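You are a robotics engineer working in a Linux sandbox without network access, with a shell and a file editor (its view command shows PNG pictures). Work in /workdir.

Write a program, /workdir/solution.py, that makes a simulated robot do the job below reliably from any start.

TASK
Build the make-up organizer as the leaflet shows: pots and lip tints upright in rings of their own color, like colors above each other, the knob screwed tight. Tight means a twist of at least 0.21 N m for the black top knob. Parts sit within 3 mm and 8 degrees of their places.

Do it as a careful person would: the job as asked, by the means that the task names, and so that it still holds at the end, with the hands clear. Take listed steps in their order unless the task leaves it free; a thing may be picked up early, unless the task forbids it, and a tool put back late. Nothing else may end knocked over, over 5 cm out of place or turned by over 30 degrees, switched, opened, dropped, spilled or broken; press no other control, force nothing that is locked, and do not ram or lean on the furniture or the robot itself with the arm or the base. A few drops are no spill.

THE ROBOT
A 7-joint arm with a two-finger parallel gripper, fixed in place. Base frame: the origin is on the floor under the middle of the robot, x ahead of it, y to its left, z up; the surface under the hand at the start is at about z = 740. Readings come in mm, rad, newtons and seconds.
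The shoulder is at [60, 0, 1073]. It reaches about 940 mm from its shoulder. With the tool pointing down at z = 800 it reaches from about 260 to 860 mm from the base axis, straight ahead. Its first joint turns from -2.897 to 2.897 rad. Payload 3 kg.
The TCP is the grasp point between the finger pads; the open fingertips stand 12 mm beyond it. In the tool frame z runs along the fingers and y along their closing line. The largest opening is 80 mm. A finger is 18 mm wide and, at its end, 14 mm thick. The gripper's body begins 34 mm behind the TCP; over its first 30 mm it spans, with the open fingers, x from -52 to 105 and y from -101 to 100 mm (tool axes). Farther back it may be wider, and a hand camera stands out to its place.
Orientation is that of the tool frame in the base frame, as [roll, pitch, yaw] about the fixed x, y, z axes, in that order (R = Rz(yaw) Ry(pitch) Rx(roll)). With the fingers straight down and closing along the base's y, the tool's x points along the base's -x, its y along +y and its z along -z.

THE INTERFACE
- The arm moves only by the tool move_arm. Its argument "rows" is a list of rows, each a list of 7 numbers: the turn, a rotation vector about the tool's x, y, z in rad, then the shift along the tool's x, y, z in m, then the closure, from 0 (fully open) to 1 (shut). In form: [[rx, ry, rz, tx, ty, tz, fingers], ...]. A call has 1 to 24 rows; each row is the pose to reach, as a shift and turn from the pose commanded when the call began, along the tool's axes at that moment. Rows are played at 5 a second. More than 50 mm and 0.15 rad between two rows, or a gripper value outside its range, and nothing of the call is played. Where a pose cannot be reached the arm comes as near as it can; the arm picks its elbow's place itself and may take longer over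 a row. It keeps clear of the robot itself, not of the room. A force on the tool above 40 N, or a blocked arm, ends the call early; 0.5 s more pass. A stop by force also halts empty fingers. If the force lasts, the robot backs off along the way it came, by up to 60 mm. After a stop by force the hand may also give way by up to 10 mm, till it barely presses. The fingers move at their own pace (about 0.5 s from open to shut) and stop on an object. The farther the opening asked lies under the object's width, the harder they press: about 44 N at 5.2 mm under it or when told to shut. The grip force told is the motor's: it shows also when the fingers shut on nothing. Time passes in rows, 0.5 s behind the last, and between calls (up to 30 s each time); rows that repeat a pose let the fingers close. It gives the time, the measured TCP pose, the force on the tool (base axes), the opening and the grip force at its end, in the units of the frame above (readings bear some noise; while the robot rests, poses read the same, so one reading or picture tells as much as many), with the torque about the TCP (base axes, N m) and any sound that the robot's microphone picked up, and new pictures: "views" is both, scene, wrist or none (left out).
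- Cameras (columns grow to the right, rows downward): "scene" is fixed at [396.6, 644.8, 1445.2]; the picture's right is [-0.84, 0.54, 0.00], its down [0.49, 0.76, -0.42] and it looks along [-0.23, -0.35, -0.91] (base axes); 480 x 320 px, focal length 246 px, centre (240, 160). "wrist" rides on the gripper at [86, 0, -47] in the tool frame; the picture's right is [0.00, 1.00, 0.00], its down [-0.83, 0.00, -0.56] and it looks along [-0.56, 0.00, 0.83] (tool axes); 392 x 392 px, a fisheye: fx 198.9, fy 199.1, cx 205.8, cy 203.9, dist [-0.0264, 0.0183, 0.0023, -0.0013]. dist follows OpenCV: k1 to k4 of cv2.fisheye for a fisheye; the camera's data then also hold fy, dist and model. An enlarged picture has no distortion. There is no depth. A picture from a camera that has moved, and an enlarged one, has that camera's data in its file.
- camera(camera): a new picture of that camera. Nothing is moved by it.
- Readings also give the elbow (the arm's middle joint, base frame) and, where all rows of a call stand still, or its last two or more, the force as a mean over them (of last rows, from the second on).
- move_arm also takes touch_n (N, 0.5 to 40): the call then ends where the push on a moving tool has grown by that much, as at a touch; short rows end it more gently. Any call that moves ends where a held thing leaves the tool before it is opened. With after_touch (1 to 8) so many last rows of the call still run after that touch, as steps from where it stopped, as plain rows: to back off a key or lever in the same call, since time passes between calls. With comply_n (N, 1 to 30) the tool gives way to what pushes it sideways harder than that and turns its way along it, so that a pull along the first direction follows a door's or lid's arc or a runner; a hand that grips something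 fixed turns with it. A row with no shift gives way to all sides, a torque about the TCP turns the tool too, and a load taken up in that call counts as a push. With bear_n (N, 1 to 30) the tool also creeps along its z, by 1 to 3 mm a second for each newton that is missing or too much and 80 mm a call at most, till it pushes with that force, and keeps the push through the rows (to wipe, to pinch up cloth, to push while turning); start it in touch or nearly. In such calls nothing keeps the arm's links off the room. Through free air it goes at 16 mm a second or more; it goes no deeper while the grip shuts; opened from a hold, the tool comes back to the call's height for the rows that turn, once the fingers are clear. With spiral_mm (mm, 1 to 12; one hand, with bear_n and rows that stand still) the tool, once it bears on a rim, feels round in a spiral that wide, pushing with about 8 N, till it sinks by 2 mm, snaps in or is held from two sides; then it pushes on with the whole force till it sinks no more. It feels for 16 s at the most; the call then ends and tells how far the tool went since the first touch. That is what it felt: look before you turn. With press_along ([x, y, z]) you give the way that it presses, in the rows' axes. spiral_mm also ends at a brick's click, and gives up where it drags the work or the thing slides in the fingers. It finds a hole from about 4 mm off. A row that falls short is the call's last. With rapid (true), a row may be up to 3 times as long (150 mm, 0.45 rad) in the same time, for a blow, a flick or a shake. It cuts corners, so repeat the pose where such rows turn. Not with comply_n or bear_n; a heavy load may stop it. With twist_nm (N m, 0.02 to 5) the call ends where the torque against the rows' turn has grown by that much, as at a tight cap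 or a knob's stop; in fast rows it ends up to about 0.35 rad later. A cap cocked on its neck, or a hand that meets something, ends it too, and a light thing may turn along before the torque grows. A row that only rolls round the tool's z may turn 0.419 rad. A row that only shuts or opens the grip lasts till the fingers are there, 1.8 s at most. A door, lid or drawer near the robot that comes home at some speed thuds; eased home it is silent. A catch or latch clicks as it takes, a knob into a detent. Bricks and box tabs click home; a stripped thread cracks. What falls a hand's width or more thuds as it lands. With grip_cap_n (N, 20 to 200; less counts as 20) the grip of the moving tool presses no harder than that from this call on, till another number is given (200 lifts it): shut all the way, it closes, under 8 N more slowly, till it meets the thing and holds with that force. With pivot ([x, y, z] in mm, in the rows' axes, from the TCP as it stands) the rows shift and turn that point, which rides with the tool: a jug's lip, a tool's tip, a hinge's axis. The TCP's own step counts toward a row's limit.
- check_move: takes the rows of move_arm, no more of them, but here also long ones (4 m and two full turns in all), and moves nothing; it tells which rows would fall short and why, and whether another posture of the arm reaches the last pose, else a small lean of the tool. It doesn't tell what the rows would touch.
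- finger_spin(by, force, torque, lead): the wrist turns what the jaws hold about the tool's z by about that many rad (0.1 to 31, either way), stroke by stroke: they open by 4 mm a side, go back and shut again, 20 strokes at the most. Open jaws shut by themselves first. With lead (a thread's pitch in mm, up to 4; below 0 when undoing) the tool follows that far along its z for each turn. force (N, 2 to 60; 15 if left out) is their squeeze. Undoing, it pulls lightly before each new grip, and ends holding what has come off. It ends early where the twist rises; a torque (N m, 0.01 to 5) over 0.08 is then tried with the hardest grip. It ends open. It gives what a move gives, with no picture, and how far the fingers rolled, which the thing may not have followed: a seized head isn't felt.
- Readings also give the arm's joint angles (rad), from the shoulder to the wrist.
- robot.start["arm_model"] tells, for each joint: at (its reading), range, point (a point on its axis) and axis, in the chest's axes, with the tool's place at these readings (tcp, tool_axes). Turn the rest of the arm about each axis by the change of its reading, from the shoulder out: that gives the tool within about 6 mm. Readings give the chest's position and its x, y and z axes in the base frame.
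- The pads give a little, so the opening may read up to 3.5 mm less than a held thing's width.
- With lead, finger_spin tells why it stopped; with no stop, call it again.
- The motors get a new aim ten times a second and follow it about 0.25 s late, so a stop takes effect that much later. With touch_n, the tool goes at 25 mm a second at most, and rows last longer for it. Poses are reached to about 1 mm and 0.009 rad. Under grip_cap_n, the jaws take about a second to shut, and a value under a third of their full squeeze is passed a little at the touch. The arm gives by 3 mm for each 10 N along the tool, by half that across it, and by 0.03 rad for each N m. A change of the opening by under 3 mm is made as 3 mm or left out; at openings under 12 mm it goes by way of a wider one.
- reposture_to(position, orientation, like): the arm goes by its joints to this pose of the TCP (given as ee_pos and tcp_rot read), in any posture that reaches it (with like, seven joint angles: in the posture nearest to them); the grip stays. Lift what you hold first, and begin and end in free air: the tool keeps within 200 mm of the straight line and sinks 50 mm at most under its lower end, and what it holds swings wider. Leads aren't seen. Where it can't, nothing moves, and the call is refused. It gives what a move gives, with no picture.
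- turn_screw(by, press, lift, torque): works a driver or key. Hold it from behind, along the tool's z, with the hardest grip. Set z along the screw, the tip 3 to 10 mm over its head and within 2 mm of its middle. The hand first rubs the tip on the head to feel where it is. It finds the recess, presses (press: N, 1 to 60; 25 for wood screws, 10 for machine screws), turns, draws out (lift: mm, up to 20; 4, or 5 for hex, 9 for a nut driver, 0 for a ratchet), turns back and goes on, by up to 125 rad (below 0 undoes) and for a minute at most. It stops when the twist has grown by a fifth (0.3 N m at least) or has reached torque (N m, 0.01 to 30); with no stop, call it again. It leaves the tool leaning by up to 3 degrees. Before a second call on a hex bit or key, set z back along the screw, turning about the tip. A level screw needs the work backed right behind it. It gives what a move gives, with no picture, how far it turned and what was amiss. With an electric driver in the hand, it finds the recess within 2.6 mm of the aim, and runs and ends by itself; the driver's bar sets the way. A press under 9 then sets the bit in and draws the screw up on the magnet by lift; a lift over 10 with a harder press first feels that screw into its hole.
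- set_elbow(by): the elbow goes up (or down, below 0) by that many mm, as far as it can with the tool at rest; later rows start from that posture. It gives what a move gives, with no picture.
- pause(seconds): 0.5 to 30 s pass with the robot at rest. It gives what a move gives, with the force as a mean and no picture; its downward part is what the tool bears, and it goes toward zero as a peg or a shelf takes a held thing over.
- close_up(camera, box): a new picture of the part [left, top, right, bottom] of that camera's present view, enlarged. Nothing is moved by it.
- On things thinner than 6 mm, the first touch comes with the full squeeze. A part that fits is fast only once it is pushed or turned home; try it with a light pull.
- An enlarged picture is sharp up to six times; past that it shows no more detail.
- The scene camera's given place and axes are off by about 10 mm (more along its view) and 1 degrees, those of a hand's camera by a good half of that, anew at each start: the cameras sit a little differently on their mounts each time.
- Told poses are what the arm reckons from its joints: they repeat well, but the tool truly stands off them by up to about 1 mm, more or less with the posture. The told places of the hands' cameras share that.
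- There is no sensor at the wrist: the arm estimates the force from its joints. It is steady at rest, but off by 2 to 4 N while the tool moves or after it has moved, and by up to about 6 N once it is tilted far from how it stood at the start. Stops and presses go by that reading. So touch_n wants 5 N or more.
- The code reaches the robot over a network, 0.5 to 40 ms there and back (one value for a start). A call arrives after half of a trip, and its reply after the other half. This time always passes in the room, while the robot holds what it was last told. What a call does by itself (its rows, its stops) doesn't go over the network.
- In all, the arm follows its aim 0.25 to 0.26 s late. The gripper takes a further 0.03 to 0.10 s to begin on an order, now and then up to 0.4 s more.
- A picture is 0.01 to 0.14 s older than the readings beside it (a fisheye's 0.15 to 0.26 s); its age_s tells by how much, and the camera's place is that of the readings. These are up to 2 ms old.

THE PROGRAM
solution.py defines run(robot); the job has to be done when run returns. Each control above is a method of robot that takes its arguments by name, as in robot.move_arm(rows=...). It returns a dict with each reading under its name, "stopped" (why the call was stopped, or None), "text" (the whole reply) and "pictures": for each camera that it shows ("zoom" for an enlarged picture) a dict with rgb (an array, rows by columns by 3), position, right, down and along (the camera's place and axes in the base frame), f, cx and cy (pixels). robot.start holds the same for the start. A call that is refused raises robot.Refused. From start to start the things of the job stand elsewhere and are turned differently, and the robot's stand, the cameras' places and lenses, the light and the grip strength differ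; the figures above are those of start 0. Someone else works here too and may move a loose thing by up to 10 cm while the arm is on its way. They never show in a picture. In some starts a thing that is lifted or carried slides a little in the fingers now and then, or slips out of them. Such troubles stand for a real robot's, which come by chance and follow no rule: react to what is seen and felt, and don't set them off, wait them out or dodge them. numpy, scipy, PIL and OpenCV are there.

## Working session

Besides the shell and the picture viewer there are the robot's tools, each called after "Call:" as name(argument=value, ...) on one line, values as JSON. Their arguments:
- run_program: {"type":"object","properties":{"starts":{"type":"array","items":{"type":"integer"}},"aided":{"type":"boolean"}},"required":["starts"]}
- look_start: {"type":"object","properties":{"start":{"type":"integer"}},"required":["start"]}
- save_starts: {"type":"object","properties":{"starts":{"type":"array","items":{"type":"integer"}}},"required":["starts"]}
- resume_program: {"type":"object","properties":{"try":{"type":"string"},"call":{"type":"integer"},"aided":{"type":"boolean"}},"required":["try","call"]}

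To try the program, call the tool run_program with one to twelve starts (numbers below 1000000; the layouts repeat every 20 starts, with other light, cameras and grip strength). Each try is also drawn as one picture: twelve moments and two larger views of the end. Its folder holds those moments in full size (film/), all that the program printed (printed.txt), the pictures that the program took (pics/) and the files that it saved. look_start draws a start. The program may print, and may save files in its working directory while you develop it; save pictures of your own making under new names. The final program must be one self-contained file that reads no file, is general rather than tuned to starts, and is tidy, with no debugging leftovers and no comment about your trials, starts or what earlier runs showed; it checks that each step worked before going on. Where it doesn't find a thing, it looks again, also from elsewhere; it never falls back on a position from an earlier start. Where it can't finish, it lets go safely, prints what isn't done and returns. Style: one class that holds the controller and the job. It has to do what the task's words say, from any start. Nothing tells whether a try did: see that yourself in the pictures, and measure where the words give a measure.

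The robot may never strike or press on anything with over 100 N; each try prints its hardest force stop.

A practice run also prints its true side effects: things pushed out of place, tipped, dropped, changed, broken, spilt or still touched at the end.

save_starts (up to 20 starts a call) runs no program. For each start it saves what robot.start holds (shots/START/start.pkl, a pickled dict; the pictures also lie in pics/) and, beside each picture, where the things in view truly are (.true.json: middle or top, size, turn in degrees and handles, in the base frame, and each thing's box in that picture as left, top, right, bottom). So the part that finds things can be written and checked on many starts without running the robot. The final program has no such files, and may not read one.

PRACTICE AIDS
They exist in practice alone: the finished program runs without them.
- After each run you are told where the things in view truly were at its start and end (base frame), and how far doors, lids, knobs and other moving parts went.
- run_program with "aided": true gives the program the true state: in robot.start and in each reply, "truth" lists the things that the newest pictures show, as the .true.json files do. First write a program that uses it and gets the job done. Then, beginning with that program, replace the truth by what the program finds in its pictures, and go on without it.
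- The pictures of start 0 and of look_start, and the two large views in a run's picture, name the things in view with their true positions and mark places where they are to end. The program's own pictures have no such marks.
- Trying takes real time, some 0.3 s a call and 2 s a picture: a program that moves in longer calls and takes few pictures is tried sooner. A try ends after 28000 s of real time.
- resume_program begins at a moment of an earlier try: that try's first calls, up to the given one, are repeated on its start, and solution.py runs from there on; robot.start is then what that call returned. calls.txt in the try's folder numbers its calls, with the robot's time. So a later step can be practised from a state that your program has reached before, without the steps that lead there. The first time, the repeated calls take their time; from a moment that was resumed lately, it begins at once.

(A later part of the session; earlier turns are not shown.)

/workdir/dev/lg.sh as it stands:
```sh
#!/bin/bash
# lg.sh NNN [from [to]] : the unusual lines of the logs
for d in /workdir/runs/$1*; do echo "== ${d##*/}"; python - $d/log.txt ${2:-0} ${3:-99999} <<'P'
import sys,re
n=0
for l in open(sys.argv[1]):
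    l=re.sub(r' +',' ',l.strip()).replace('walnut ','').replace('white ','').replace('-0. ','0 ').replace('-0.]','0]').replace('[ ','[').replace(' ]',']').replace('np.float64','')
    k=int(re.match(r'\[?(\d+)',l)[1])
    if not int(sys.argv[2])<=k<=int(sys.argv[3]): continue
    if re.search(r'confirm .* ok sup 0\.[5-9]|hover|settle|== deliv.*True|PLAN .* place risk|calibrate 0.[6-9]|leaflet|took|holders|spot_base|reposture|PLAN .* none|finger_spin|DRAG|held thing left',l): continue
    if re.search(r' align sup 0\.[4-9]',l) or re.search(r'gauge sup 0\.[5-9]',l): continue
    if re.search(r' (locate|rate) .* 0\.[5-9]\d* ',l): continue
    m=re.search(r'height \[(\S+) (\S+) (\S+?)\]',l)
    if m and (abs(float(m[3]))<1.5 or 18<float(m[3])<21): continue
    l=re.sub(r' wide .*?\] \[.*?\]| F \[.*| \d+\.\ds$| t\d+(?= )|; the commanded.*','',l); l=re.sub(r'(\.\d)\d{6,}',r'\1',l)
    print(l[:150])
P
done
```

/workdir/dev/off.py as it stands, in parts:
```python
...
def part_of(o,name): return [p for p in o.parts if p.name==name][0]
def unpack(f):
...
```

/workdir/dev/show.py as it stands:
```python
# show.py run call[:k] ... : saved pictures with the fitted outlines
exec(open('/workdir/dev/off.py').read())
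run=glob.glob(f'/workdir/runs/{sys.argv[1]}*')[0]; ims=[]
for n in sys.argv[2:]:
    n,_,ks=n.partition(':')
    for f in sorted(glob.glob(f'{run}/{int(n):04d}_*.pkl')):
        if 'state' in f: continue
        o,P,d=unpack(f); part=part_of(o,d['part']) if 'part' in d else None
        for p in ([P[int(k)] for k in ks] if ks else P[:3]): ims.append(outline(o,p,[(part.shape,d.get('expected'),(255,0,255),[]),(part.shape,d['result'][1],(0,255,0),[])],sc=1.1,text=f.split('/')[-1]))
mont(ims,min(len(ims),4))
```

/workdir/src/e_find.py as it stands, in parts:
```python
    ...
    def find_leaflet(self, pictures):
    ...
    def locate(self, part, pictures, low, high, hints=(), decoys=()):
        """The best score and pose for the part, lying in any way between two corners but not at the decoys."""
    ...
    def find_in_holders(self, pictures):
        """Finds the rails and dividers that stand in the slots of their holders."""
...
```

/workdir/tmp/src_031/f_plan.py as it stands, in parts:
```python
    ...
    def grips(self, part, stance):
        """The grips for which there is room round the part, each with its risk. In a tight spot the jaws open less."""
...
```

Call:
run_program(starts=[120,121,122,124,127,129,130,131,133,134,135,136], aided=true)

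```text
start 120: the program did not end by itself; ended at 130 s after 83 calls; force stops 0; side effects: none; picture: runs/031_start120/film.png
truly, at the start (base frame, mm): long side rail middle [297.0, 651.0, 767.0], turned 45.0 degrees; white divider middle [187.0, 541.0, 775.0], turned 45.0 degrees; long side rail middle [322.0, 626.0, 767.0], turned 45.0 degrees; white divider middle [212.0, 516.0, 775.0], turned 45.0 degrees; long side rail middle [346.0, 601.0, 767.0], turned 45.0 degrees; white divider middle [237.0, 491.0, 775.0], turned 45.0 degrees; long side rail middle [371.0, 576.0, 767.0], turned 45.0 degrees; white divider middle [262.0, 467.0, 775.0], turned 45.0 degrees; red blush pot middle [557.0, 105.0, 756.0], turned 75.0 degrees; pink blush pot middle [447.0, 242.0, 768.0], turned -45.0 degrees; orange blush pot middle [646.0, 209.0, 756.0], turned -149.0 degrees; purple blush pot middle [535.0, 278.0, 768.0], turned 11.0 degrees; round upper tier middle [620.0, 351.0, 763.0], turned 45.0 degrees; brass collar middle [518.0, 518.0, 759.0], turned -127.0 degrees; red lip tint middle [404.0, 199.0, 775.0], turned 6.0 degrees; pink lip tint middle [346.0, 207.0, 749.0], turned -45.0 degrees
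truly, at the end (base frame, mm): long side rail middle [297.0, 651.0, 767.0], turned 45.0 degrees; white divider middle [187.0, 541.0, 775.0], turned 45.0 degrees; long side rail middle [322.0, 626.0, 767.0], turned 45.0 degrees; white divider middle [212.0, 516.0, 775.0], turned 45.0 degrees; long side rail middle [346.0, 601.0, 767.0], turned 45.0 degrees; white divider middle [237.0, 491.0, 775.0], turned 45.0 degrees; long side rail middle [371.0, 576.0, 767.0], turned 45.0 degrees; white divider middle [262.0, 467.0, 775.0], turned 45.0 degrees; red blush pot middle [557.0, 105.0, 756.0], turned 75.0 degrees; pink blush pot middle [447.0, 242.0, 768.0], turned -45.0 degrees; orange blush pot middle [646.0, 209.0, 756.0], turned -149.0 degrees; purple blush pot middle [535.0, 278.0, 768.0], turned 11.0 degrees; round upper tier middle [620.0, 351.0, 763.0], turned 45.0 degrees; brass collar middle [518.0, 518.0, 759.0], turned -127.0 degrees; red lip tint middle [404.0, 199.0, 775.0], turned 6.0 degrees; pink lip tint middle [346.0, 207.0, 749.0], turned -45.0 degrees

start 121: the program ran to its end; ended at 1326 s after 654 calls; force stops 0; side effects: none; picture: runs/031_start121/film.png
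truly, at the start (base frame, mm): long side rail middle [226.0, 651.0, 767.0], turned 45.0 degrees; white divider middle [117.0, 541.0, 775.0], turned 45.0 degrees; long side rail middle [251.0, 626.0, 767.0], turned 45.0 degrees; white divider middle [141.0, 516.0, 775.0], turned 45.0 degrees; long side rail middle [276.0, 601.0, 767.0], turned 45.0 degrees; white divider middle [166.0, 491.0, 775.0], turned 45.0 degrees; long side rail middle [300.0, 576.0, 767.0], turned 45.0 degrees; white divider middle [191.0, 467.0, 775.0], turned 45.0 degrees; red blush pot middle [534.0, 178.0, 756.0], turned -71.0 degrees; pink blush pot middle [226.0, 311.0, 756.0], turned 39.0 degrees; orange blush pot middle [429.0, 161.0, 768.0], turned -171.0 degrees; purple blush pot middle [431.0, 297.0, 768.0], turned -45.0 degrees; round upper tier middle [568.0, 343.0, 763.0], turned -75.0 degrees; brass collar middle [440.0, 560.0, 759.0], turned -24.0 degrees; red lip tint middle [95.0, 431.0, 775.0], turned -59.0 degrees; pink lip tint middle [314.0, 219.0, 775.0], turned 105.0 degrees
truly, at the end (base frame, mm): long side rail middle [414.0, 369.0, 781.0], turned -135.0 degrees; white divider middle [327.0, 458.0, 789.0], turned 135.0 degrees; long side rail middle [299.0, 370.0, 781.0], turned -45.0 degrees; white divider middle [326.0, 397.0, 789.0], turned -135.0 degrees; long side rail middle [415.0, 484.0, 781.0], turned -45.0 degrees; long side rail middle [299.0, 485.0, 781.0], turned 45.0 degrees; white divider middle [388.0, 397.0, 789.0], turned -45.0 degrees; red blush pot middle [356.0, 368.0, 782.0], turned -133.0 degrees; pink blush pot middle [416.0, 426.0, 782.0], turned 9.0 degrees; orange blush pot middle [356.0, 486.0, 782.0], turned -171.0 degrees;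 purple blush pot middle [297.0, 428.0, 782.0], turned -120.0 degrees; round upper tier middle [357.0, 427.0, 829.0], turned -45.0 degrees; red lip tint middle [356.0, 381.0, 857.0], turned -16.0 degrees; pink lip tint middle [401.0, 427.0, 857.0], turned 100.0 degrees; orange lip tint middle [357.0, 472.0, 857.0], turned -116.0 degrees; purple lip tint middle [312.0, 427.0, 857.0], turned -118.0 degrees
Trying again: the white divider slipped out of the fingers.
Trying again: the white divider slipped out of the fingers.
Trying again: the orange pot slipped out of the fingers.
The organizer is built.
calls 654 sim 1326s wall 2333s in calls 1632s; missed 4 slid 9 fail 0

start 122: the program ran to its end; ended at 1032 s after 479 calls; force stops 0; side effects: none; picture: runs/031_start122/film.png
truly, at the start (base frame, mm): long side rail middle [261.0, 686.0, 767.0], turned 45.0 degrees; white divider middle [152.0, 576.0, 775.0], turned 45.0 degrees; long side rail middle [286.0, 661.0, 767.0], turned 45.0 degrees; white divider middle [177.0, 552.0, 775.0], turned 45.0 degrees; long side rail middle [311.0, 636.0, 767.0], turned 45.0 degrees; white divider middle [201.0, 527.0, 775.0], turned 45.0 degrees; long side rail middle [336.0, 612.0, 767.0], turned 45.0 degrees; white divider middle [226.0, 502.0, 775.0], turned 45.0 degrees; red blush pot middle [523.0, 276.0, 768.0], turned -45.0 degrees; pink blush pot middle [338.0, 259.0, 756.0], turned -29.0 degrees; orange blush pot middle [471.0, 170.0, 768.0], turned -133.0 degrees; purple blush pot middle [479.0, 320.0, 768.0], turned 161.0 degrees; round upper tier middle [600.0, 397.0, 763.0], turned 28.0 degrees; brass collar middle [423.0, 609.0, 759.0], turned -119.0 degrees; red lip tint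 middle [237.0, 370.0, 775.0], turned -28.0 degrees; pink lip tint middle [384.0, 220.0, 775.0], turned 44.0 degrees
truly, at the end (base frame, mm): long side rail middle [450.0, 520.0, 781.0], turned 135.0 degrees; white divider middle [362.0, 494.0, 789.0], turned -45.0 degrees; long side rail middle [335.0, 405.0, 781.0], turned 135.0 degrees; white divider middle [423.0, 494.0, 789.0], turned -135.0 degrees; long side rail middle [449.0, 406.0, 781.0], turned 45.0 degrees; white divider middle [422.0, 433.0, 789.0], turned 135.0 degrees; long side rail middle [335.0, 521.0, 781.0], turned 45.0 degrees; white divider middle [362.0, 433.0, 789.0], turned 45.0 degrees; pink blush pot middle [452.0, 464.0, 782.0], turned 136.0 degrees; orange blush pot middle [392.0, 523.0, 782.0], turned -88.0 degrees; purple blush pot middle [333.0, 464.0, 782.0], turned -22.0 degrees; round upper tier middle [392.0, 464.0, 829.0], turned -45.0 degrees; brass collar middle [392.0, 464.0, 847.0], turned -115.0 degrees; red lip tint middle [391.0, 419.0, 857.0], turned -9.0 degrees; pink lip tint middle [437.0, 463.0, 857.0], turned 45.0 degrees; orange lip tint middle [393.0, 509.0, 857.0], turned 160.0 degrees
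The organizer is built.
calls 479 sim 1032s wall 1977s in calls 1334s; missed 0 slid 0 fail 0

start 124: the program did not end by itself; ended at 156 s after 88 calls; force stops 0; side effects: none; picture: runs/031_start124/film.png
truly, at the start (base frame, mm): long side rail middle [720.0, 150.0, 767.0], turned 0.0 degrees; white divider middle [565.0, 150.0, 775.0], turned 0.0 degrees; long side rail middle [720.0, 115.0, 767.0], turned 0.0 degrees; white divider middle [565.0, 115.0, 775.0], turned 0.0 degrees; long side rail middle [720.0, 80.0, 767.0], turned 0.0 degrees; white divider middle [565.0, 80.0, 775.0], turned 0.0 degrees; long side rail middle [720.0, 45.0, 767.0], turned 0.0 degrees; white divider middle [565.0, 45.0, 775.0], turned 0.0 degrees; red blush pot middle [679.0, -408.0, 756.0], turned 32.0 degrees; pink blush pot middle [480.0, -260.0, 756.0], turned -91.0 degrees; orange blush pot middle [522.0, -414.0, 756.0], turned -11.0 degrees; purple blush pot middle [615.0, -245.0, 768.0], turned -90.0 degrees; round upper tier middle [737.0, -290.0, 763.0], turned 0.0 degrees; red lip tint middle [530.0, -229.0, 787.0], turned 56.0 degrees; pink lip tint middle [526.0, -290.0, 787.0], turned 123.0 degrees; orange lip tint middle [479.0, -57.0, 775.0], turned 14.0 degrees
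truly, at the end (base frame, mm): long side rail middle [720.0, 150.0, 767.0], turned 0.0 degrees; white divider middle [565.0, 150.0, 775.0], turned 0.0 degrees; long side rail middle [720.0, 115.0, 767.0], turned 0.0 degrees; white divider middle [565.0, 115.0, 775.0], turned 0.0 degrees; long side rail middle [720.0, 80.0, 767.0], turned 0.0 degrees; white divider middle [565.0, 80.0, 775.0], turned 0.0 degrees; long side rail middle [720.0, 45.0, 767.0], turned 0.0 degrees; white divider middle [565.0, 45.0, 775.0], turned 0.0 degrees; red blush pot middle [679.0, -408.0, 756.0], turned 32.0 degrees; pink blush pot middle [480.0, -260.0, 756.0], turned -91.0 degrees; orange blush pot middle [522.0, -414.0, 756.0], turned -11.0 degrees; purple blush pot middle [615.0, -245.0, 768.0], turned -90.0 degrees; round upper tier middle [737.0, -290.0, 763.0], turned 0.0 degrees; brass collar middle [808.0, -78.0, 759.0], turned -4.0 degrees; red lip tint middle [530.0, -229.0, 787.0], turned 56.0 degrees; pink lip tint middle [526.0, -290.0, 787.0], turned 123.0 degrees

start 127: the program ran to its end; ended at 1265 s after 692 calls; force stops 0; side effects: none; picture: runs/031_start127/film.png
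truly, at the start (base frame, mm): long side rail middle [297.0, 792.0, 767.0], turned 45.0 degrees; white divider middle [187.0, 682.0, 775.0], turned 45.0 degrees; long side rail middle [322.0, 767.0, 767.0], turned 45.0 degrees; white divider middle [212.0, 658.0, 775.0], turned 45.0 degrees; long side rail middle [346.0, 743.0, 767.0], turned 45.0 degrees; white divider middle [237.0, 633.0, 775.0], turned 45.0 degrees; long side rail middle [371.0, 718.0, 767.0], turned 45.0 degrees; white divider middle [262.0, 608.0, 775.0], turned 45.0 degrees; red blush pot middle [646.0, 347.0, 756.0], turned -51.0 degrees; pink blush pot middle [460.0, 358.0, 768.0], turned 49.0 degrees; orange blush pot middle [455.0, 264.0, 760.0], turned -49.0 degrees; purple blush pot middle [525.0, 441.0, 768.0], turned 176.0 degrees; round upper tier middle [620.0, 493.0, 763.0], turned 45.0 degrees; brass collar middle [447.0, 745.0, 759.0], turned 157.0 degrees; red lip tint middle [412.0, 327.0, 775.0], turned 95.0 degrees; pink lip tint middle [447.0, 412.0, 787.0], turned -33.0 degrees
truly, at the end (base frame, mm): long side rail middle [486.0, 626.0, 781.0], turned 135.0 degrees; white divider middle [398.0, 599.0, 789.0], turned 135.0 degrees; long side rail middle [371.0, 512.0, 781.0], turned 135.0 degrees; white divider middle [398.0, 540.0, 789.0], turned -135.0 degrees; long side rail middle [485.0, 512.0, 781.0], turned 45.0 degrees; white divider middle [458.0, 539.0, 789.0], turned -45.0 degrees; long side rail middle [370.0, 626.0, 781.0], turned 45.0 degrees; white divider middle [458.0, 599.0, 789.0], turned 45.0 degrees; pink blush pot middle [488.0, 570.0, 782.0], turned 168.0 degrees; orange blush pot middle [428.0, 629.0, 782.0], turned -133.0 degrees; purple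 blush pot middle [368.0, 570.0, 782.0], turned 55.0 degrees; round upper tier middle [428.0, 570.0, 829.0], turned -45.0 degrees; brass collar middle [448.0, 728.0, 762.0], turned -180.0 degrees; red lip tint middle [412.0, 327.0, 775.0], turned 95.0 degrees; pink lip tint middle [447.0, 412.0, 787.0], turned -33.0 degrees; orange lip tint middle [219.0, 525.0, 775.0], turned -175.0 degrees
Trying again: the walnut rail slipped out of the fingers.
Trying again: there is no room to put the walnut rail down.
Trying again: the purple pot is not where it was.
Trying again: the brass collar slipped out of the fingers.
Trying again: the brass collar cannot be gripped.
Trying again: the brass collar cannot be gripped.
Trying again: the brass collar cannot be gripped.
Trying again: the brass collar cannot be gripped.
Trying again: the brass collar cannot be gripped.
Trying again: the brass collar cannot be gripped.
Trying again: the brass collar cannot be gripped.
ABORTED
calls 692 sim 1265s wall 2002s in calls 1346s; missed 0 slid 3 fail 1

start 129: the program did not end by itself; ended at 129 s after 83 calls; force stops 0; side effects: none; picture: runs/031_start129/film.png
truly, at the start (base frame, mm): long side rail middle [297.0, 651.0, 767.0], turned 45.0 degrees; white divider middle [187.0, 541.0, 775.0], turned 45.0 degrees; long side rail middle [322.0, 626.0, 767.0], turned 45.0 degrees; white divider middle [212.0, 516.0, 775.0], turned 45.0 degrees; long side rail middle [346.0, 601.0, 767.0], turned 45.0 degrees; white divider middle [237.0, 491.0, 775.0], turned 45.0 degrees; long side rail middle [371.0, 576.0, 767.0], turned 45.0 degrees; white divider middle [262.0, 467.0, 775.0], turned 45.0 degrees; red blush pot middle [678.0, 260.0, 756.0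], turned -53.0 degrees; pink blush pot middle [447.0, 242.0, 768.0], turned -45.0 degrees; orange blush pot middle [540.0, 181.0, 768.0], turned -78.0 degrees; purple blush pot middle [502.0, 308.0, 768.0], turned 122.0 degrees; round upper tier middle [620.0, 351.0, 763.0], turned 45.0 degrees; brass collar middle [496.0, 570.0, 759.0], turned 133.0 degrees; red lip tint middle [235.0, 371.0, 775.0], turned 79.0 degrees; pink lip tint middle [408.0, 202.0, 775.0], turned -26.0 degrees
truly, at the end (base frame, mm): long side rail middle [297.0, 651.0, 767.0], turned 45.0 degrees; white divider middle [187.0, 541.0, 775.0], turned 45.0 degrees; long side rail middle [322.0, 626.0, 767.0], turned 45.0 degrees; white divider middle [212.0, 516.0, 775.0], turned 45.0 degrees; long side rail middle [346.0, 601.0, 767.0], turned 45.0 degrees; white divider middle [237.0, 491.0, 775.0], turned 45.0 degrees; long side rail middle [371.0, 576.0, 767.0], turned 45.0 degrees; white divider middle [262.0, 467.0, 775.0], turned 45.0 degrees; red blush pot middle [678.0, 260.0, 756.0], turned -53.0 degrees; pink blush pot middle [447.0, 242.0, 768.0], turned -45.0 degrees; orange blush pot middle [540.0, 181.0, 768.0], turned -78.0 degrees; purple blush pot middle [502.0, 308.0, 768.0], turned 122.0 degrees; round upper tier middle [620.0, 351.0, 763.0], turned 45.0 degrees; brass collar middle [496.0, 570.0, 759.0], turned 133.0 degrees; red lip tint middle [235.0, 371.0, 775.0], turned 79.0 degrees; orange lip tint middle [182.0, 425.0, 775.0], turned -33.0 degrees

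start 130: the program ran to its end; ended at 1486 s after 683 calls; force stops 0; side effects: none; picture: runs/031_start130/film.png
truly, at the start (base frame, mm): long side rail middle [368.0, 721.0, 767.0], turned 45.0 degrees; white divider middle [258.0, 612.0, 775.0], turned 45.0 degrees; long side rail middle [392.0, 697.0, 767.0], turned 45.0 degrees; white divider middle [283.0, 587.0, 775.0], turned 45.0 degrees; long side rail middle [417.0, 672.0, 767.0], turned 45.0 degrees; white divider middle [308.0, 562.0, 775.0], turned 45.0 degrees; long side rail middle [442.0, 647.0, 767.0], turned 45.0 degrees; white divider middle [332.0, 537.0, 775.0], turned 45.0 degrees; red blush pot middle [735.0, 314.0, 756.0], turned -96.0 degrees; pink blush pot middle [518.0, 313.0, 768.0], turned -45.0 degrees; orange blush pot middle [520.0, 200.0, 760.0], turned 132.0 degrees; purple blush pot middle [460.0, 287.0, 756.0], turned -133.0 degrees; round upper tier middle [691.0, 422.0, 763.0], turned 45.0 degrees; brass collar middle [549.0, 695.0, 750.0], turned -45.0 degrees; red lip tint middle [301.0, 438.0, 775.0], turned -11.0 degrees; pink lip tint middle [345.0, 410.0, 775.0], turned 76.0 degrees
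truly, at the end (base frame, mm): long side rail middle [556.0, 555.0, 781.0], turned 135.0 degrees; white divider middle [468.0, 528.0, 789.0], turned 135.0 degrees; long side rail middle [442.0, 441.0, 781.0], turned 135.0 degrees; white divider middle [468.0, 468.0, 789.0], turned 45.0 degrees; long side rail middle [555.0, 441.0, 781.0], turned 45.0 degrees; white divider middle [529.0, 468.0, 789.0], turned -45.0 degrees; long side rail middle [441.0, 555.0, 781.0], turned 45.0 degrees; white divider middle [528.0, 528.0, 789.0], turned 45.0 degrees; pink blush pot middle [558.0, 498.0, 782.0], turned -61.0 degrees; orange blush pot middle [498.0, 557.0, 782.0], turned 130.0 degrees; purple blush pot middle [439.0, 498.0, 782.0], turned 78.0 degrees; round upper tier middle [499.0, 499.0, 829.0], turned -45.0 degrees; brass collar middle [498.0, 499.0, 847.0], turned 153.0 degrees; red lip tint middle [499.0, 454.0, 857.0], turned -12.0 degrees; pink lip tint middle [544.0, 498.0, 857.0], turned 76.0 degrees; orange lip tint middle [499.0, 544.0, 857.0], turned 25.0 degrees
Trying again: the brass collar cannot be gripped.
The organizer is built.
calls 683 sim 1486s wall 2484s in calls 1808s; missed 0 slid 0 fail 0

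start 131: the program did not end by itself; ended at 129 s after 82 calls; force stops 0; side effects: none; picture: runs/031_start131/film.png
truly, at the start (base frame, mm): long side rail middle [297.0, 580.0, 767.0], turned 45.0 degrees; white divider middle [187.0, 470.0, 775.0], turned 45.0 degrees; long side rail middle [322.0, 555.0, 767.0], turned 45.0 degrees; white divider middle [212.0, 445.0, 775.0], turned 45.0 degrees; long side rail middle [346.0, 530.0, 767.0], turned 45.0 degrees; white divider middle [237.0, 421.0, 775.0], turned 45.0 degrees; long side rail middle [371.0, 506.0, 767.0], turned 45.0 degrees; white divider middle [262.0, 396.0, 775.0], turned 45.0 degrees; red blush pot middle [591.0, 112.0, 762.0], turned 129.0 degrees; pink blush pot middle [396.0, 133.0, 756.0], turned -3.0 degrees; orange blush pot middle [477.0, 28.0, 760.0], turned 136.0 degrees; purple blush pot middle [502.0, 226.0, 768.0], turned -45.0 degrees; round upper tier middle [635.0, 266.0, 763.0], turned -90.0 degrees; brass collar middle [502.0, 527.0, 750.0], turned 135.0 degrees; red lip tint middle [332.0, 215.0, 775.0], turned 24.0 degrees; pink lip tint middle [385.0, 209.0, 787.0], turned -45.0 degrees
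truly, at the end (base frame, mm): long side rail middle [297.0, 580.0, 767.0], turned 45.0 degrees; white divider middle [187.0, 470.0, 775.0], turned 45.0 degrees; long side rail middle [322.0, 555.0, 767.0], turned 45.0 degrees; white divider middle [212.0, 445.0, 775.0], turned 45.0 degrees; long side rail middle [346.0, 530.0, 767.0], turned 45.0 degrees; white divider middle [237.0, 421.0, 775.0], turned 45.0 degrees; long side rail middle [371.0, 506.0, 767.0], turned 45.0 degrees; white divider middle [262.0, 396.0, 775.0], turned 45.0 degrees; red blush pot middle [591.0, 112.0, 762.0], turned 129.0 degrees; pink blush pot middle [396.0, 133.0, 756.0], turned -3.0 degrees; orange blush pot middle [477.0, 28.0, 760.0], turned 136.0 degrees; purple blush pot middle [502.0, 226.0, 768.0], turned -45.0 degrees; round upper tier middle [635.0, 266.0, 763.0], turned -90.0 degrees; brass collar middle [502.0, 527.0, 750.0], turned 135.0 degrees; red lip tint middle [332.0, 215.0, 775.0], turned 24.0 degrees; pink lip tint middle [385.0, 209.0, 787.0], turned -45.0 degrees

start 133: the program ran to its end; ended at 1057 s after 489 calls; force stops 0; side effects: none; picture: runs/031_start133/film.png
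truly, at the start (base frame, mm): long side rail middle [261.0, 757.0, 767.0], turned 45.0 degrees; white divider middle [152.0, 647.0, 775.0], turned 45.0 degrees; long side rail middle [286.0, 732.0, 767.0], turned 45.0 degrees; white divider middle [177.0, 622.0, 775.0], turned 45.0 degrees; long side rail middle [311.0, 707.0, 767.0], turned 45.0 degrees; white divider middle [201.0, 598.0, 775.0], turned 45.0 degrees; long side rail middle [336.0, 682.0, 767.0], turned 45.0 degrees; white divider middle [226.0, 573.0, 775.0], turned 45.0 degrees; red blush pot middle [549.0, 328.0, 768.0], turned -154.0 degrees; pink blush pot middle [404.0, 363.0, 768.0], turned 145.0 degrees; orange blush pot middle [500.0, 204.0, 756.0], turned -99.0 degrees; purple blush pot middle [467.0, 403.0, 768.0], turned -45.0 degrees; round upper tier middle [585.0, 458.0, 763.0], turned 45.0 degrees; brass collar middle [433.0, 699.0, 759.0], turned -71.0 degrees; red lip tint middle [313.0, 366.0, 775.0], turned -57.0 degrees; pink lip tint middle [254.0, 421.0, 775.0], turned -39.0 degrees
truly, at the end (base frame, mm): long side rail middle [450.0, 590.0, 781.0], turned 135.0 degrees; white divider middle [363.0, 563.0, 789.0], turned -45.0 degrees; long side rail middle [335.0, 476.0, 781.0], turned 135.0 degrees; white divider middle [423.0, 564.0, 789.0], turned -135.0 degrees; long side rail middle [449.0, 475.0, 781.0], turned 45.0 degrees; white divider middle [423.0, 503.0, 789.0], turned 134.0 degrees; long side rail middle [335.0, 590.0, 781.0], turned 45.0 degrees; white divider middle [362.0, 503.0, 789.0], turned 45.0 degrees; red blush pot middle [393.0, 475.0, 782.0], turned -170.0 degrees; pink blush pot middle [451.0, 533.0, 782.0], turned 160.0 degrees; orange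 blush pot middle [393.0, 594.0, 782.0], turned -114.0 degrees; purple blush pot middle [334.0, 535.0, 782.0], turned -165.0 degrees; round upper tier middle [392.0, 534.0, 829.0], turned -45.0 degrees; brass collar middle [393.0, 534.0, 847.0], turned 71.0 degrees; red lip tint middle [391.0, 489.0, 857.0], turned -41.0 degrees; pink lip tint middle [437.0, 534.0, 857.0], turned -43.0 degrees
The organizer is built.
calls 489 sim 1057s wall 2010s in calls 1419s; missed 0 slid 1 fail 0

start 134: the program ran to its end; ended at 1255 s after 599 calls; force stops 1, the hardest at 40 N; side effects: none; picture: runs/031_start134/film.png
truly, at the start (base frame, mm): long side rail middle [332.0, 686.0, 767.0], turned 45.0 degrees; white divider middle [223.0, 576.0, 775.0], turned 45.0 degrees; long side rail middle [357.0, 661.0, 767.0], turned 45.0 degrees; white divider middle [247.0, 552.0, 775.0], turned 45.0 degrees; long side rail middle [382.0, 636.0, 767.0], turned 45.0 degrees; white divider middle [272.0, 527.0, 775.0], turned 45.0 degrees; long side rail middle [406.0, 612.0, 767.0], turned 45.0 degrees; white divider middle [297.0, 502.0, 775.0], turned 45.0 degrees; red blush pot middle [661.0, 234.0, 756.0], turned -120.0 degrees; pink blush pot middle [482.0, 277.0, 768.0], turned -45.0 degrees; orange blush pot middle [627.0, 168.0, 756.0], turned 89.0 degrees; purple blush pot middle [537.0, 332.0, 768.0], turned -45.0 degrees; round upper tier middle [655.0, 387.0, 763.0], turned 45.0 degrees; brass collar middle [505.0, 632.0, 759.0], turned -99.0 degrees; red lip tint middle [207.0, 470.0, 775.0], turned 2.0 degrees; pink lip tint middle [390.0, 281.0, 775.0], turned 150.0 degrees
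truly, at the end (base frame, mm): long side rail middle [406.0, 404.0, 781.0], turned 135.0 degrees; white divider middle [432.0, 491.0, 789.0], turned 135.0 degrees; long side rail middle [519.0, 404.0, 781.0], turned 45.0 degrees; white divider middle [492.0, 432.0, 789.0], turned -45.0 degrees; long side rail middle [519.0, 518.0, 781.0], turned -45.0 degrees; white divider middle [492.0, 492.0, 789.0], turned 45.0 degrees; long side rail middle [404.0, 518.0, 781.0], turned 45.0 degrees; white divider middle [431.0, 431.0, 789.0], turned 45.0 degrees; red blush pot middle [462.0, 403.0, 782.0], turned 180.0 degrees; pink blush pot middle [521.0, 461.0, 782.0], turned -61.0 degrees; orange blush pot middle [461.0, 521.0, 782.0], turned 119.0 degrees; purple blush pot middle [403.0, 461.0, 782.0], turned -91.0 degrees; round upper tier middle [463.0, 462.0, 829.0], turned -45.0 degrees; brass collar middle [462.0, 462.0, 847.0], turned -103.0 degrees; red lip tint middle [462.0, 417.0, 857.0], turned 2.0 degrees; pink lip tint middle [508.0, 462.0, 857.0], turned 150.0 degrees
Trying again: the white divider slipped out of the fingers.
The organizer is built.
calls 599 sim 1255s wall 2156s in calls 1491s; missed 0 slid 2 fail 0

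start 135: the program ran to its end; ended at 2270 s after 1219 calls; force stops 0; side effects: none; picture: runs/031_start135/film.png
truly, at the start (base frame, mm): long side rail middle [261.0, 686.0, 767.0], turned 45.0 degrees; white divider middle [152.0, 576.0, 775.0], turned 45.0 degrees; long side rail middle [286.0, 661.0, 767.0], turned 45.0 degrees; white divider middle [177.0, 552.0, 775.0], turned 45.0 degrees; long side rail middle [311.0, 636.0, 767.0], turned 45.0 degrees; white divider middle [201.0, 527.0, 775.0], turned 45.0 degrees; long side rail middle [336.0, 612.0, 767.0], turned 45.0 degrees; white divider middle [226.0, 502.0, 775.0], turned 45.0 degrees; red blush pot middle [606.0, 230.0, 756.0], turned -156.0 degrees; pink blush pot middle [424.0, 272.0, 768.0], turned 130.0 degrees; orange blush pot middle [500.0, 238.0, 768.0], turned 95.0 degrees; purple blush pot middle [501.0, 335.0, 768.0], turned -45.0 degrees; round upper tier middle [616.0, 393.0, 763.0], turned -33.0 degrees; brass collar middle [535.0, 494.0, 759.0], turned 135.0 degrees; red lip tint middle [250.0, 485.0, 787.0], turned -64.0 degrees; pink lip tint middle [378.0, 243.0, 775.0], turned 132.0 degrees
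truly, at the end (base frame, mm): long side rail middle [335.0, 406.0, 781.0], turned -45.0 degrees; white divider middle [152.0, 576.0, 775.0], turned 45.0 degrees; long side rail middle [44.0, 751.0, 742.0], turned 15.0 degrees; white divider middle [177.0, 552.0, 775.0], turned 45.0 degrees; long side rail middle [451.0, 520.0, 781.0], turned -45.0 degrees; white divider middle [201.0, 527.0, 775.0], turned 45.0 degrees; long side rail middle [335.0, 520.0, 781.0], turned 45.0 degrees; white divider middle [226.0, 502.0, 775.0], turned 45.0 degrees; red blush pot middle [606.0, 230.0, 756.0], turned -156.0 degrees; pink blush pot middle [424.0, 272.0, 768.0], turned 130.0 degrees; orange blush pot middle [500.0, 238.0, 768.0], turned 95.0 degrees; purple blush pot middle [501.0, 335.0, 768.0], turned -45.0 degrees; round upper tier middle [616.0, 393.0, 763.0], turned -33.0 degrees; brass collar middle [535.0, 494.0, 759.0], turned 135.0 degrees; red lip tint middle [250.0, 485.0, 787.0], turned -64.0 degrees; pink lip tint middle [378.0, 243.0, 775.0], turned 132.0 degrees
Trying again: the walnut rail slipped out of the fingers.
Trying again: the walnut rail slipped out of the fingers.
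Trying again: the walnut rail slipped out of the fingers.
Stopping: the walnut rail would not go in.
Not done: walnut rail, white divider, white divider, white divider, white divider, red pot, purple pot, pink pot, orange pot, tier, brass collar, black knob, red tint, purple tint, pink tint, orange tint.
calls 1219 sim 2270s wall 2962s in calls 2063s; missed 1 slid 0 fail 0

start 136: the program ran to its end; ended at 1042 s after 482 calls; force stops 0; side effects: none; picture: runs/031_start136/film.png
truly, at the start (base frame, mm): long side rail middle [262.0, 686.0, 767.0], turned 45.0 degrees; white divider middle [152.0, 576.0, 775.0], turned 45.0 degrees; long side rail middle [286.0, 661.0, 767.0], turned 45.0 degrees; white divider middle [177.0, 552.0, 775.0], turned 45.0 degrees; long side rail middle [311.0, 636.0, 767.0], turned 45.0 degrees; white divider middle [202.0, 527.0, 775.0], turned 45.0 degrees; long side rail middle [336.0, 612.0, 767.0], turned 45.0 degrees; white divider middle [226.0, 502.0, 775.0], turned 45.0 degrees; red blush pot middle [548.0, 260.0, 768.0], turned 91.0 degrees; pink blush pot middle [412.0, 277.0, 768.0], turned -45.0 degrees; orange blush pot middle [660.0, 315.0, 756.0], turned 167.0 degrees; purple blush pot middle [465.0, 353.0, 768.0], turned 160.0 degrees; round upper tier middle [585.0, 387.0, 763.0], turned 45.0 degrees; brass collar middle [491.0, 565.0, 759.0], turned -156.0 degrees; red lip tint middle [231.0, 462.0, 787.0], turned 73.0 degrees; pink lip tint middle [210.0, 411.0, 775.0], turned -31.0 degrees
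truly, at the end (base frame, mm): long side rail middle [336.0, 405.0, 781.0], turned 135.0 degrees; white divider middle [363.0, 493.0, 789.0], turned 135.0 degrees; long side rail middle [449.0, 405.0, 781.0], turned 45.0 degrees; white divider middle [362.0, 433.0, 789.0], turned -135.0 degrees; long side rail middle [334.0, 520.0, 781.0], turned 45.0 degrees; white divider middle [423.0, 433.0, 789.0], turned -45.0 degrees; long side rail middle [450.0, 520.0, 781.0], turned -45.0 degrees; white divider middle [424.0, 494.0, 789.0], turned 45.0 degrees; pink blush pot middle [451.0, 463.0, 782.0], turned -30.0 degrees; orange blush pot middle [393.0, 522.0, 782.0], turned -28.0 degrees; purple blush pot middle [334.0, 463.0, 782.0], turned 25.0 degrees; round upper tier middle [393.0, 463.0, 829.0], turned -45.0 degrees; brass collar middle [393.0, 463.0, 847.0], turned -155.0 degrees; red lip tint middle [393.0, 418.0, 857.0], turned 74.0 degrees; pink lip tint middle [439.0, 463.0, 857.0], turned -36.0 degrees; orange lip tint middle [393.0, 509.0, 857.0], turned -153.0 degrees
The organizer is built.
calls 482 sim 1042s wall 1943s in calls 1337s; missed 0 slid 0 fail 0
```

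```bash
cd /workdir; for s in 120 124 129 131; do echo "== $s"; ls runs/031_start$s | tr '\n' ' '; cat runs/031_start$s/printed.txt | tail -5; tail -2 runs/031_start$s/calls.txt; done; free -m; cat /sys/fs/cgroup/memory.max /sys/fs/cgroup/memory.events /sys/fs/cgroup/memory.peak 2>/dev/null; dmesg 2>/dev/null | tail -5
```

```text
== 120
0083_survey.pkl calls.txt film film.png pics printed.txt solution.py 82 129.8 s move_arm
83 129.8 s close_up
== 124
0088_survey.pkl calls.txt film film.png pics printed.txt solution.py 87 156.2 s move_arm
88 156.2 s close_up
== 129
0083_survey.pkl calls.txt film film.png pics printed.txt solution.py 82 129.3 s move_arm
83 129.3 s close_up
== 131
0082_survey.pkl calls.txt film film.png pics printed.txt solution.py 81 129.3 s move_arm
82 129.3 s close_up
               total        used        free      shared  buff/cache   available
Mem:            3984         260        3810          13          75        3724
Swap:              0           0           0
```

```bash
cd /workdir
dev/lg.sh 031_start127 | cut -c1-150 | awk 'NR<45'; grep -h feel_height runs/031*/log.txt | tr '\n' ';'
```

```text
== 031_start127
29 feel_height True 750.8 752.0
145 !! TROUBLE RuntimeError('the rail slipped out of the fingers')
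188 PLAN rail lie risk 17.5 w31.9 at [-3.3 -5.3 8.1] lean -0.00 head 23
196 !! TROUBLE RuntimeError('there is no room to put the rail down')
200 gauge SLID sup 0.66 d [0.7 -0.2 -1.8] [-3. -37. 2.] TRUE[0. -1.2 -0.6] tilt 1/2
216 == delivered rail stand False [-130.2 406.1 3.1] ax[0. 0 1.] yaw-150.0
250 gauge SLID sup 0.62 d [2.3 -0.2 -0.7] [-1. 91. 2.] TRUE[-1.7 1.2 2.2] tilt 3/5
256 height [0. -0.2 2.6]
257 height [0.6 0 2.7]
342 confirm purple pot FAIL sup 0.02 match -0.82 d [-0.4 -0.1 0] 0
342 !! TROUBLE RuntimeError('the purple pot is not where it was')
400 PLAN orange pot lie risk 5.5 w32.0 at [0 0 8.] lean -0.00 head 87
425 == delivered orange pot lie False [-128.4 -361.7 8.1] ax[-0.87 0.49 0.] yaw-119.5
426 PLAN orange pot stand risk 6.6 w40 at [-5.8 0. 8.3] lean -0.37 head -30
436 gauge SLID sup 0.73 d [-0.8 0.6 -1.2] [0. -93. 0.] TRUE[-0.8 -1.5 1.9] tilt 17/23
451 == delivered orange pot stand False [-129.7 -361.1 4.] ax[0 0 1.] yaw153.1
497 !! TROUBLE RuntimeError('the brass collar slipped out of the fingers')
520 plan_drag None None
521 PLAN black knob stand risk 11.4 w30 at [0. 0 6.3] lean 0.00 head -150
552 == delivered black knob stand False [85.6 -224.9 11.1] ax[0 0 1.] yaw-116.0
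552 plan_drag None None
552 !! TROUBLE RuntimeError('the brass collar cannot be gripped')
574 plan_drag None None
574 !! TROUBLE RuntimeError('the brass collar cannot be gripped')
599 plan_drag None None
599 !! TROUBLE RuntimeError('the brass collar cannot be gripped')
622 plan_drag None None
622 !! TROUBLE RuntimeError('the brass collar cannot be gripped')
645 plan_drag None None
645 !! TROUBLE RuntimeError('the brass collar cannot be gripped')
668 plan_drag None None
668 !! TROUBLE RuntimeError('the brass collar cannot be gripped')
691 plan_drag None None
691 !! TROUBLE RuntimeError('the brass collar cannot be gripped')
  29 t44 feel_height True 749.3 752.5;  28 t45 feel_height True 749.9 751.3;  29 t44 feel_height True 750.8 752.0;  29 t45 feel_height True 750.4 751.9;  31 t52 feel_height True 750.8 752.4;  28 t44 feel_height True 750.2 752.4;  28 t43 feel_height True 750.9 752.5;  28 t44 feel_height True 750.7 752.2;
```

```bash
cd /workdir && cat > tmp/u9.py <<'E'
exec(open('/workdir/dev/off.py').read())
import resource
m=lambda t:print(t,resource.getrusage(0).ru_maxrss//1024,'MB',round(time.process_time()),'s')
m('import'); o,P,d=unpack('runs/031_start120/0083_survey.pkl'); m(f'pictures {len(P)}')
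o.find_leaflet(P); m('leaflet'); o.find_in_holders(P); m('holders')
for n in('tier','brass collar'): r=o.locate(part_of(o,n),P,(-260,-520,-6),(230,480,150)); m(f'{n} {r[0]:.2f}')
o,P,d=unpack(sorted(glob.glob('runs/031_start135/*_state.pkl'))[3]); k=[p for p in o.parts if p.pose is not None and not p.done][0]
for st in k.stances: o.grips(k,st); m(st)
E
python tmp/u9.py; ls runs/031_start127 | grep -E '05[0-2].*locate'; grep -E "locate brass" runs/031_start127/log.txt | sed -n 2,4p | cut -c1-150; python dev/show.py 031_start127 519
```

```text
import 88 MB 1 s
pictures 22 193 MB 1 s
leaflet 353 MB 3 s
holders 549 MB 20 s
tier 0.60 554 MB 27 s
brass collar 0.76 554 MB 38 s
place 554 MB 40 s
stand 554 MB 41 s
prop 554 MB 41 s
lie 554 MB 41 s
0509_locate.pkl
0520_locate.pkl
 509 t914 locate brass collar 0.83 [126.   97.5  10.9] ax[0.69 0.72 0.  ] yaw136.2  TRUE[-0.7 -0.1  1. ] tilt 90/90 1.7s
 520 t932 locate brass collar 0.89 [126.3  97.5  10.8] ax[-0.7  -0.72 -0.  ] yaw-44.2  TRUE[0.5 0.3 0.9] tilt 90/90 1.6s
 563 t1027 locate brass collar 0.87 [126.3  97.5  10.9] ax[0.7  0.72 0.  ] yaw-44.2  TRUE[-0.5 -0.3  0.9] tilt 90/90 1.7sTraceback (most recent call last):
  File "/workdir/dev/show.py", line 10, in <module>
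    mont(ims,min(len(ims),4))
    ~~~~^^^^^^^^^^^^^^^^^^^^^
  File "<string>", line 24, in mont
ZeroDivisionError: integer modulo by zero
```

```bash
cd /workdir && awk '{k=$1; gsub(/\[/,"",k); if (k+0>=100 && k+0<=520) print}' runs/031_start135/log.txt | grep -vE "PLAN.*none|confirm.*ok|settle|align|took|reposture|DRAG" | sed -E 's/ +/ /g; s/ wide.*//; s/ F \[.*//; s/ t[0-9]+ / /; s/walnut //' | cut -c1-125 | head -75
```

```text
 101 gauge sup 0.84 d [-0.5 -0.2 -0. ] [0. 1. 0.]
 101 hover place [-0. 81. 29.] lean -0.28 head -180
 105 height [-0.3 0.2 -0. ]
 108 == delivered rail place True 
 110 PLAN rail place risk 6.7 w5.0 at [-29.7 -0. 18.9] lean -0.28 head -180 4.8s
 120 gauge sup 0.73 d [-0.5 -0.3 0. ] [ 2. -1. 1.]
 120 hover place [81. 0. 29.] lean -0.28 head 90
 124 height [0.3 0.1 0.2]
 127 == delivered rail place True 
 130 PLAN rail place risk 7.4 w5.000000000000017 at [-41.2 0. 14. ] lean 0.00 head 0 4.1s
 [139 move_arm] stopped in row 6: the held thing left the tool; the commanded pose is now the measured one | None | 
 139 !! TROUBLE RuntimeError('the rail slipped out of the fingers')
 151 locate rail 0.81 [ 63.4 187. 15.3] ax[-0.03 1. 0.01] yaw1.7 TRUE[-0.7 0.4 1.8] tilt 90/90 1.9s
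 162 locate rail 0.86 [ 63.3 187. 14.4] ax[-0.03 1. -0.01] yaw1.7 TRUE[ 0.9 -0.2 0.7] tilt 90/90 0.6s
 165 PLAN rail place risk 7.4 w5.000000000000005 at [-41.2 0. 14. ] lean 0.00 head 180 4.4s
 175 gauge sup 0.84 d [-0.1 -0.2 -0.1] [-3. -3. -0.]
 175 hover place [-81. -0. 29.] lean 0.00 head 90
 179 height [-0.1 0.7 -0.1]
 182 == delivered rail place True 
 184 PLAN rail lie risk 15.5 w30.000000000000014 at [-26.3 -0. 11.7] lean 0.00 head -178 6.0s
 [193 move_arm] stopped in row 11: the held thing left the tool; the commanded pose is now the measured one | None | 
 193 !! TROUBLE RuntimeError('the rail slipped out of the fingers')
 205 locate rail 0.79 [ 0. 337.1 -9.4] ax[0.27 0.96 0. ] yaw164.2 TRUE[0.6 0.1 1.1] tilt 90/90 1.6s
 215 locate rail 0.87 [ 0.4 337.1 -9.5] ax[ 0.27 0.96 -0. ] yaw-15.9 TRUE[-0.3 0.4 1.2] tilt 90/90 1.6s
 217 PLAN rail lie risk 22.0 w30.00000000000004 at [-26.2 0. 13.3] lean 0.00 head 164 3.2s
 225 gauge sup 0.79 d [ 0.2 -0.6 -0.4] [1. 0. 6.]
 225 hover lie [-44. 450. -9.] lean 0.00 head 150
 225 height [-0.8 -0.6 21.5]
 239 locate rail 0.91 [-43.8 449.4 -9.3] ax[ 0.5 0.87 -0. ] yaw150.2 TRUE[ 0.6 -0.5 1.1] tilt 90/90 1.5s
 239 == delivered rail lie False [-43.8 449.4 -9.3] ax[-0.5 -0.87 0. ] yaw150.2
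 240 PLAN rail lie risk 17.2 w30.000000000000025 at [-26.3 0. 11.7] lean 0.00 head 150 3.1s
 250 gauge sup 0.81 d [-0.4 -0.8 -0.2] [0. 1. 5.]
 250 hover lie [-44. 450. -9.] lean 0.01 head 150
 250 height [-0.5 0.2 20.6]
 264 locate rail 0.92 [-44.6 449.7 -9.5] ax[ 0.5 0.87 -0. ] yaw150.0 TRUE[ 0.6 -0.1 1. ] tilt 90/90 1.8s
 264 == delivered rail lie False [-44.6 449.7 -9.5] ax[-0.5 -0.87 0. ] yaw150.0
 265 PLAN rail lie risk 17.3 w30.00000000000008 at [-26.3 0. 11.7] lean 0.00 head 150 3.1s
 275 gauge sup 0.81 d [-0.1 -0.5 -0.4] [ 1. -1. 7.]
 275 hover lie [-44. 450. -9.] lean 0.00 head 150
 275 height [-0.5 -0. 20.2]
 289 locate rail 0.9 [-43.5 449.7 -9.4] ax[ 0.5 0.86 -0. ] yaw-30.1 TRUE[ 0.3 -0.1 1.1] tilt 90/90 2.0s
 289 == delivered rail lie False [-43.5 449.7 -9.4] ax[-0.5 -0.86 0. ] yaw-30.1
 290 PLAN rail lie risk 17.3 w30.00000000000003 at [-26.3 0. 11.7] lean 0.00 head 150 3.2s
 300 gauge sup 0.80 d [ 0.1 -0.6 -0.2] [1. 0. 0.]
 300 hover lie [-44. 450. -9.] lean 0.00 head 150
 300 height [ 0. -0.5 20.2]
 314 locate rail 0.91 [-42.3 449.7 -9.5] ax[ 0.5 0.87 -0. ] yaw150.1 TRUE[ 0. -0.1 1.1] tilt 90/90 1.4s
 314 == delivered rail lie False [-42.3 449.7 -9.5] ax[-0.5 -0.87 0. ] yaw150.1
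 315 PLAN rail lie risk 17.3 w30.000000000000032 at [-26.3 0. 11.7] lean -0.00 head 150 3.0s
 325 gauge sup 0.80 d [ 0.2 -0.4 -0.2] [ 0. -0. -3.]
 325 hover lie [-44. 450. -9.] lean 0.00 head 150
 325 height [ 1.3 -0.3 20.4]
 339 locate rail 0.92 [-42. 449.3 -9.3] ax[-0.49 -0.87 0. ] yaw150.4 TRUE[ 1.1 -0.4 1. ] tilt 90/90 1.4s
 339 == delivered rail lie False [-42. 449.3 -9.3] ax[-0.49 -0.87 0. ] yaw150.4
 340 PLAN rail lie risk 17.2 w29.999999999999993 at [-26.3 0. 11.7] lean -0.00 head 150 3.1s
 350 gauge sup 0.81 d [-0.5 -0.4 -0.4] [ 0. 1. -8.]
 350 hover lie [-44. 450. -9.] lean 0.00 head 150
 350 height [ 0.8 0.2 20.3]
 364 locate rail 0.89 [-42.7 449.8 -9.4] ax[ 0.49 0.87 -0. ] yaw-29.3 TRUE[ 1.1 -0.2 0.9] tilt 90/90 1.3s
 364 == delivered rail lie False [-42.7 449.8 -9.4] ax[-0.49 -0.87 0. ] yaw-29.3
 365 PLAN rail lie risk 17.3 w30.000000000000114 at [-26.3 -0. 11.7] lean 0.00 head 151 2.9s
 375 gauge sup 0.80 d [-0.2 -0.4 -0.5] [-0. -1. -4.]
 375 hover lie [-44. 450. -9.] lean 0.00 head 150
 375 height [ 1. 0.2 20.2]
 389 locate rail 0.92 [-42.5 449.7 -9.5] ax[ 0.49 0.87 -0. ] yaw150.7 TRUE[ 0.5 -0.8 0.9] tilt 90/90 1.6s
 389 == delivered rail lie False [-42.5 449.7 -9.5] ax[-0.49 -0.87 0. ] yaw150.7
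 390 PLAN rail lie risk 17.4 w30.00000000000006 at [-26.3 0. 11.7] lean -0.00 head 151 3.0s
 400 gauge sup 0.80 d [-0.3 -0.4 -0.5] [-1. -1. -5.]
 400 hover lie [-44. 450. -9.] lean 0.00 head 150
 400 height [ 0.6 -0.2 20.5]
 414 locate rail 0.9 [-42.1 449.5 -9.5] ax[ 0.49 0.87 -0. ] yaw150.7 TRUE[0.2 0. 1. ] tilt 90/90 1.8s
 414 == delivered rail lie False [-42.1 449.5 -9.5] ax[-0.49 -0.87 0. ] yaw150.7
 415 PLAN rail lie risk 17.4 w30.000000000000075 at [-26.3 0. 11.7] lean 0.00 head 151 2.7s
 425 gauge sup 0.81 d [ 0.1 -0.3 -0.4] [ 0. -0. 2.]
 425 hover lie [-44. 450. -9.] lean 0.00 head 150
```

```bash
cd /workdir && for s in 121 130 134; do dev/lg.sh 031_start$s | grep -vE "feel_height|PLAN|== deliv|track_base" | cut -c1-125; done; python dev/show.py 031_start127 520
```

```text
== 031_start121
15 calibrate 0.26 [369.49 430.86 750.34] [1.95 0.2 5.54]
25 calibrate 0.57 [357.39 429.72 749.27] [0.16 -10.7 3.15]
187 gauge SLID sup 0.49 d [5. -0.4 8.8] [0. 93. -2.] TRUE[5.6 0.3 10.2] tilt 19/5
189 gauge SLID sup 0.54 d [7.8 0.2 7.3] [2. 275. 0.] TRUE[-1.6 0.5 2.6] tilt 14/16
191 gauge SLID sup 0.62 d [-4.3 0.1 3.8] [-1. -120. 1.] TRUE[2.3 0 -1.1] tilt 3/7
195 height [0.5 0. 27.3]
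196 height [0.5 -0.1 27.2]
197 insert MISSED
202 height [-0.1 -0.5 26.7]
203 height [-0.2 -0.4 26.7]
204 insert MISSED
208 height [0.1 0.5 26.8]
209 height [0 0.6 26.8]
210 insert MISSED
224 height [-0.1 0.6 26.6]
225 height [-0.2 0.1 26.6]
226 insert MISSED
228 gauge SLID sup 0.61 d [5.6 0.2 -4.] [-5. 141. 4.] TRUE[-1.9 0.2 3.6] tilt 7/8
230 gauge SLID sup 0.59 d [-2.9 0. 1.5] [-4. -79. 3.] TRUE[-0.4 0.1 1.1] tilt 4/4
249 gauge SLID sup 0.55 d [4.1 -0.2 -0.4] [1. 99. -1.] TRUE[-2.8 0.5 2.6] tilt 4/6
255 height [0.1 0.2 31.3]
256 height [0.1 0.3 2.8]
257 height [0.1 0.4 2.9]
273 gauge SLID sup 0.68 d [0.9 0.3 1.7] [0 53. 2.] TRUE[-0.1 -0.2 1.3] tilt 4/3
290 !! TROUBLE RuntimeError('the divider slipped out of the fingers')
320 !! TROUBLE RuntimeError('the divider slipped out of the fingers')
380 gauge SLID sup 0.58 d [1.2 -0.2 3.9] [0 -41. -1.] TRUE[-1.7 0.3 1.6] tilt 3/2
401 gauge SLID sup 0.53 d [1.6 0.3 -0.9] [4. -11. -1.] TRUE[-1.3 0. 2.1] tilt 2/1
406 height [0.1 0.2 2.2]
455 !! TROUBLE RuntimeError('the orange pot slipped out of the fingers')
546 height [0.1 -0.5 4.2]
== 031_start130
97 locate tier 0.49 [82. -189.9 11.2] ax[0 0. 1.] yaw90.0 TRUE[-0.8 -0.6 0.1] tilt 0/0
135 plan_drag None None
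135 !! TROUBLE RuntimeError('the brass collar cannot be gripped')
== 031_start134
93 locate orange pot 0.02 [234.4 -148.3 33.] ax[-0.13 -0.13 0.98] yaw-43.2
214 gauge SLID sup 0.70 d [-1.3 -0.1 2.6] [0. 31. -2.] TRUE[0.8 0.1 0.2] tilt 2/2
[259 move_arm] stopped in row 11: the force on the tool passed its limit at 40 N (the readings are from after the stop)
295 !! TROUBLE RuntimeError('the divider slipped out of the fingers')
333 height [-0.6 0.4 27.8]
334 height [0.3 0.4 2.3]
442 gauge SLID sup 0.69 d [-0.8 -0.1 1.8] [1. -33. 0.] TRUE[-1.5 0.5 1.7] tilt 2/2
```

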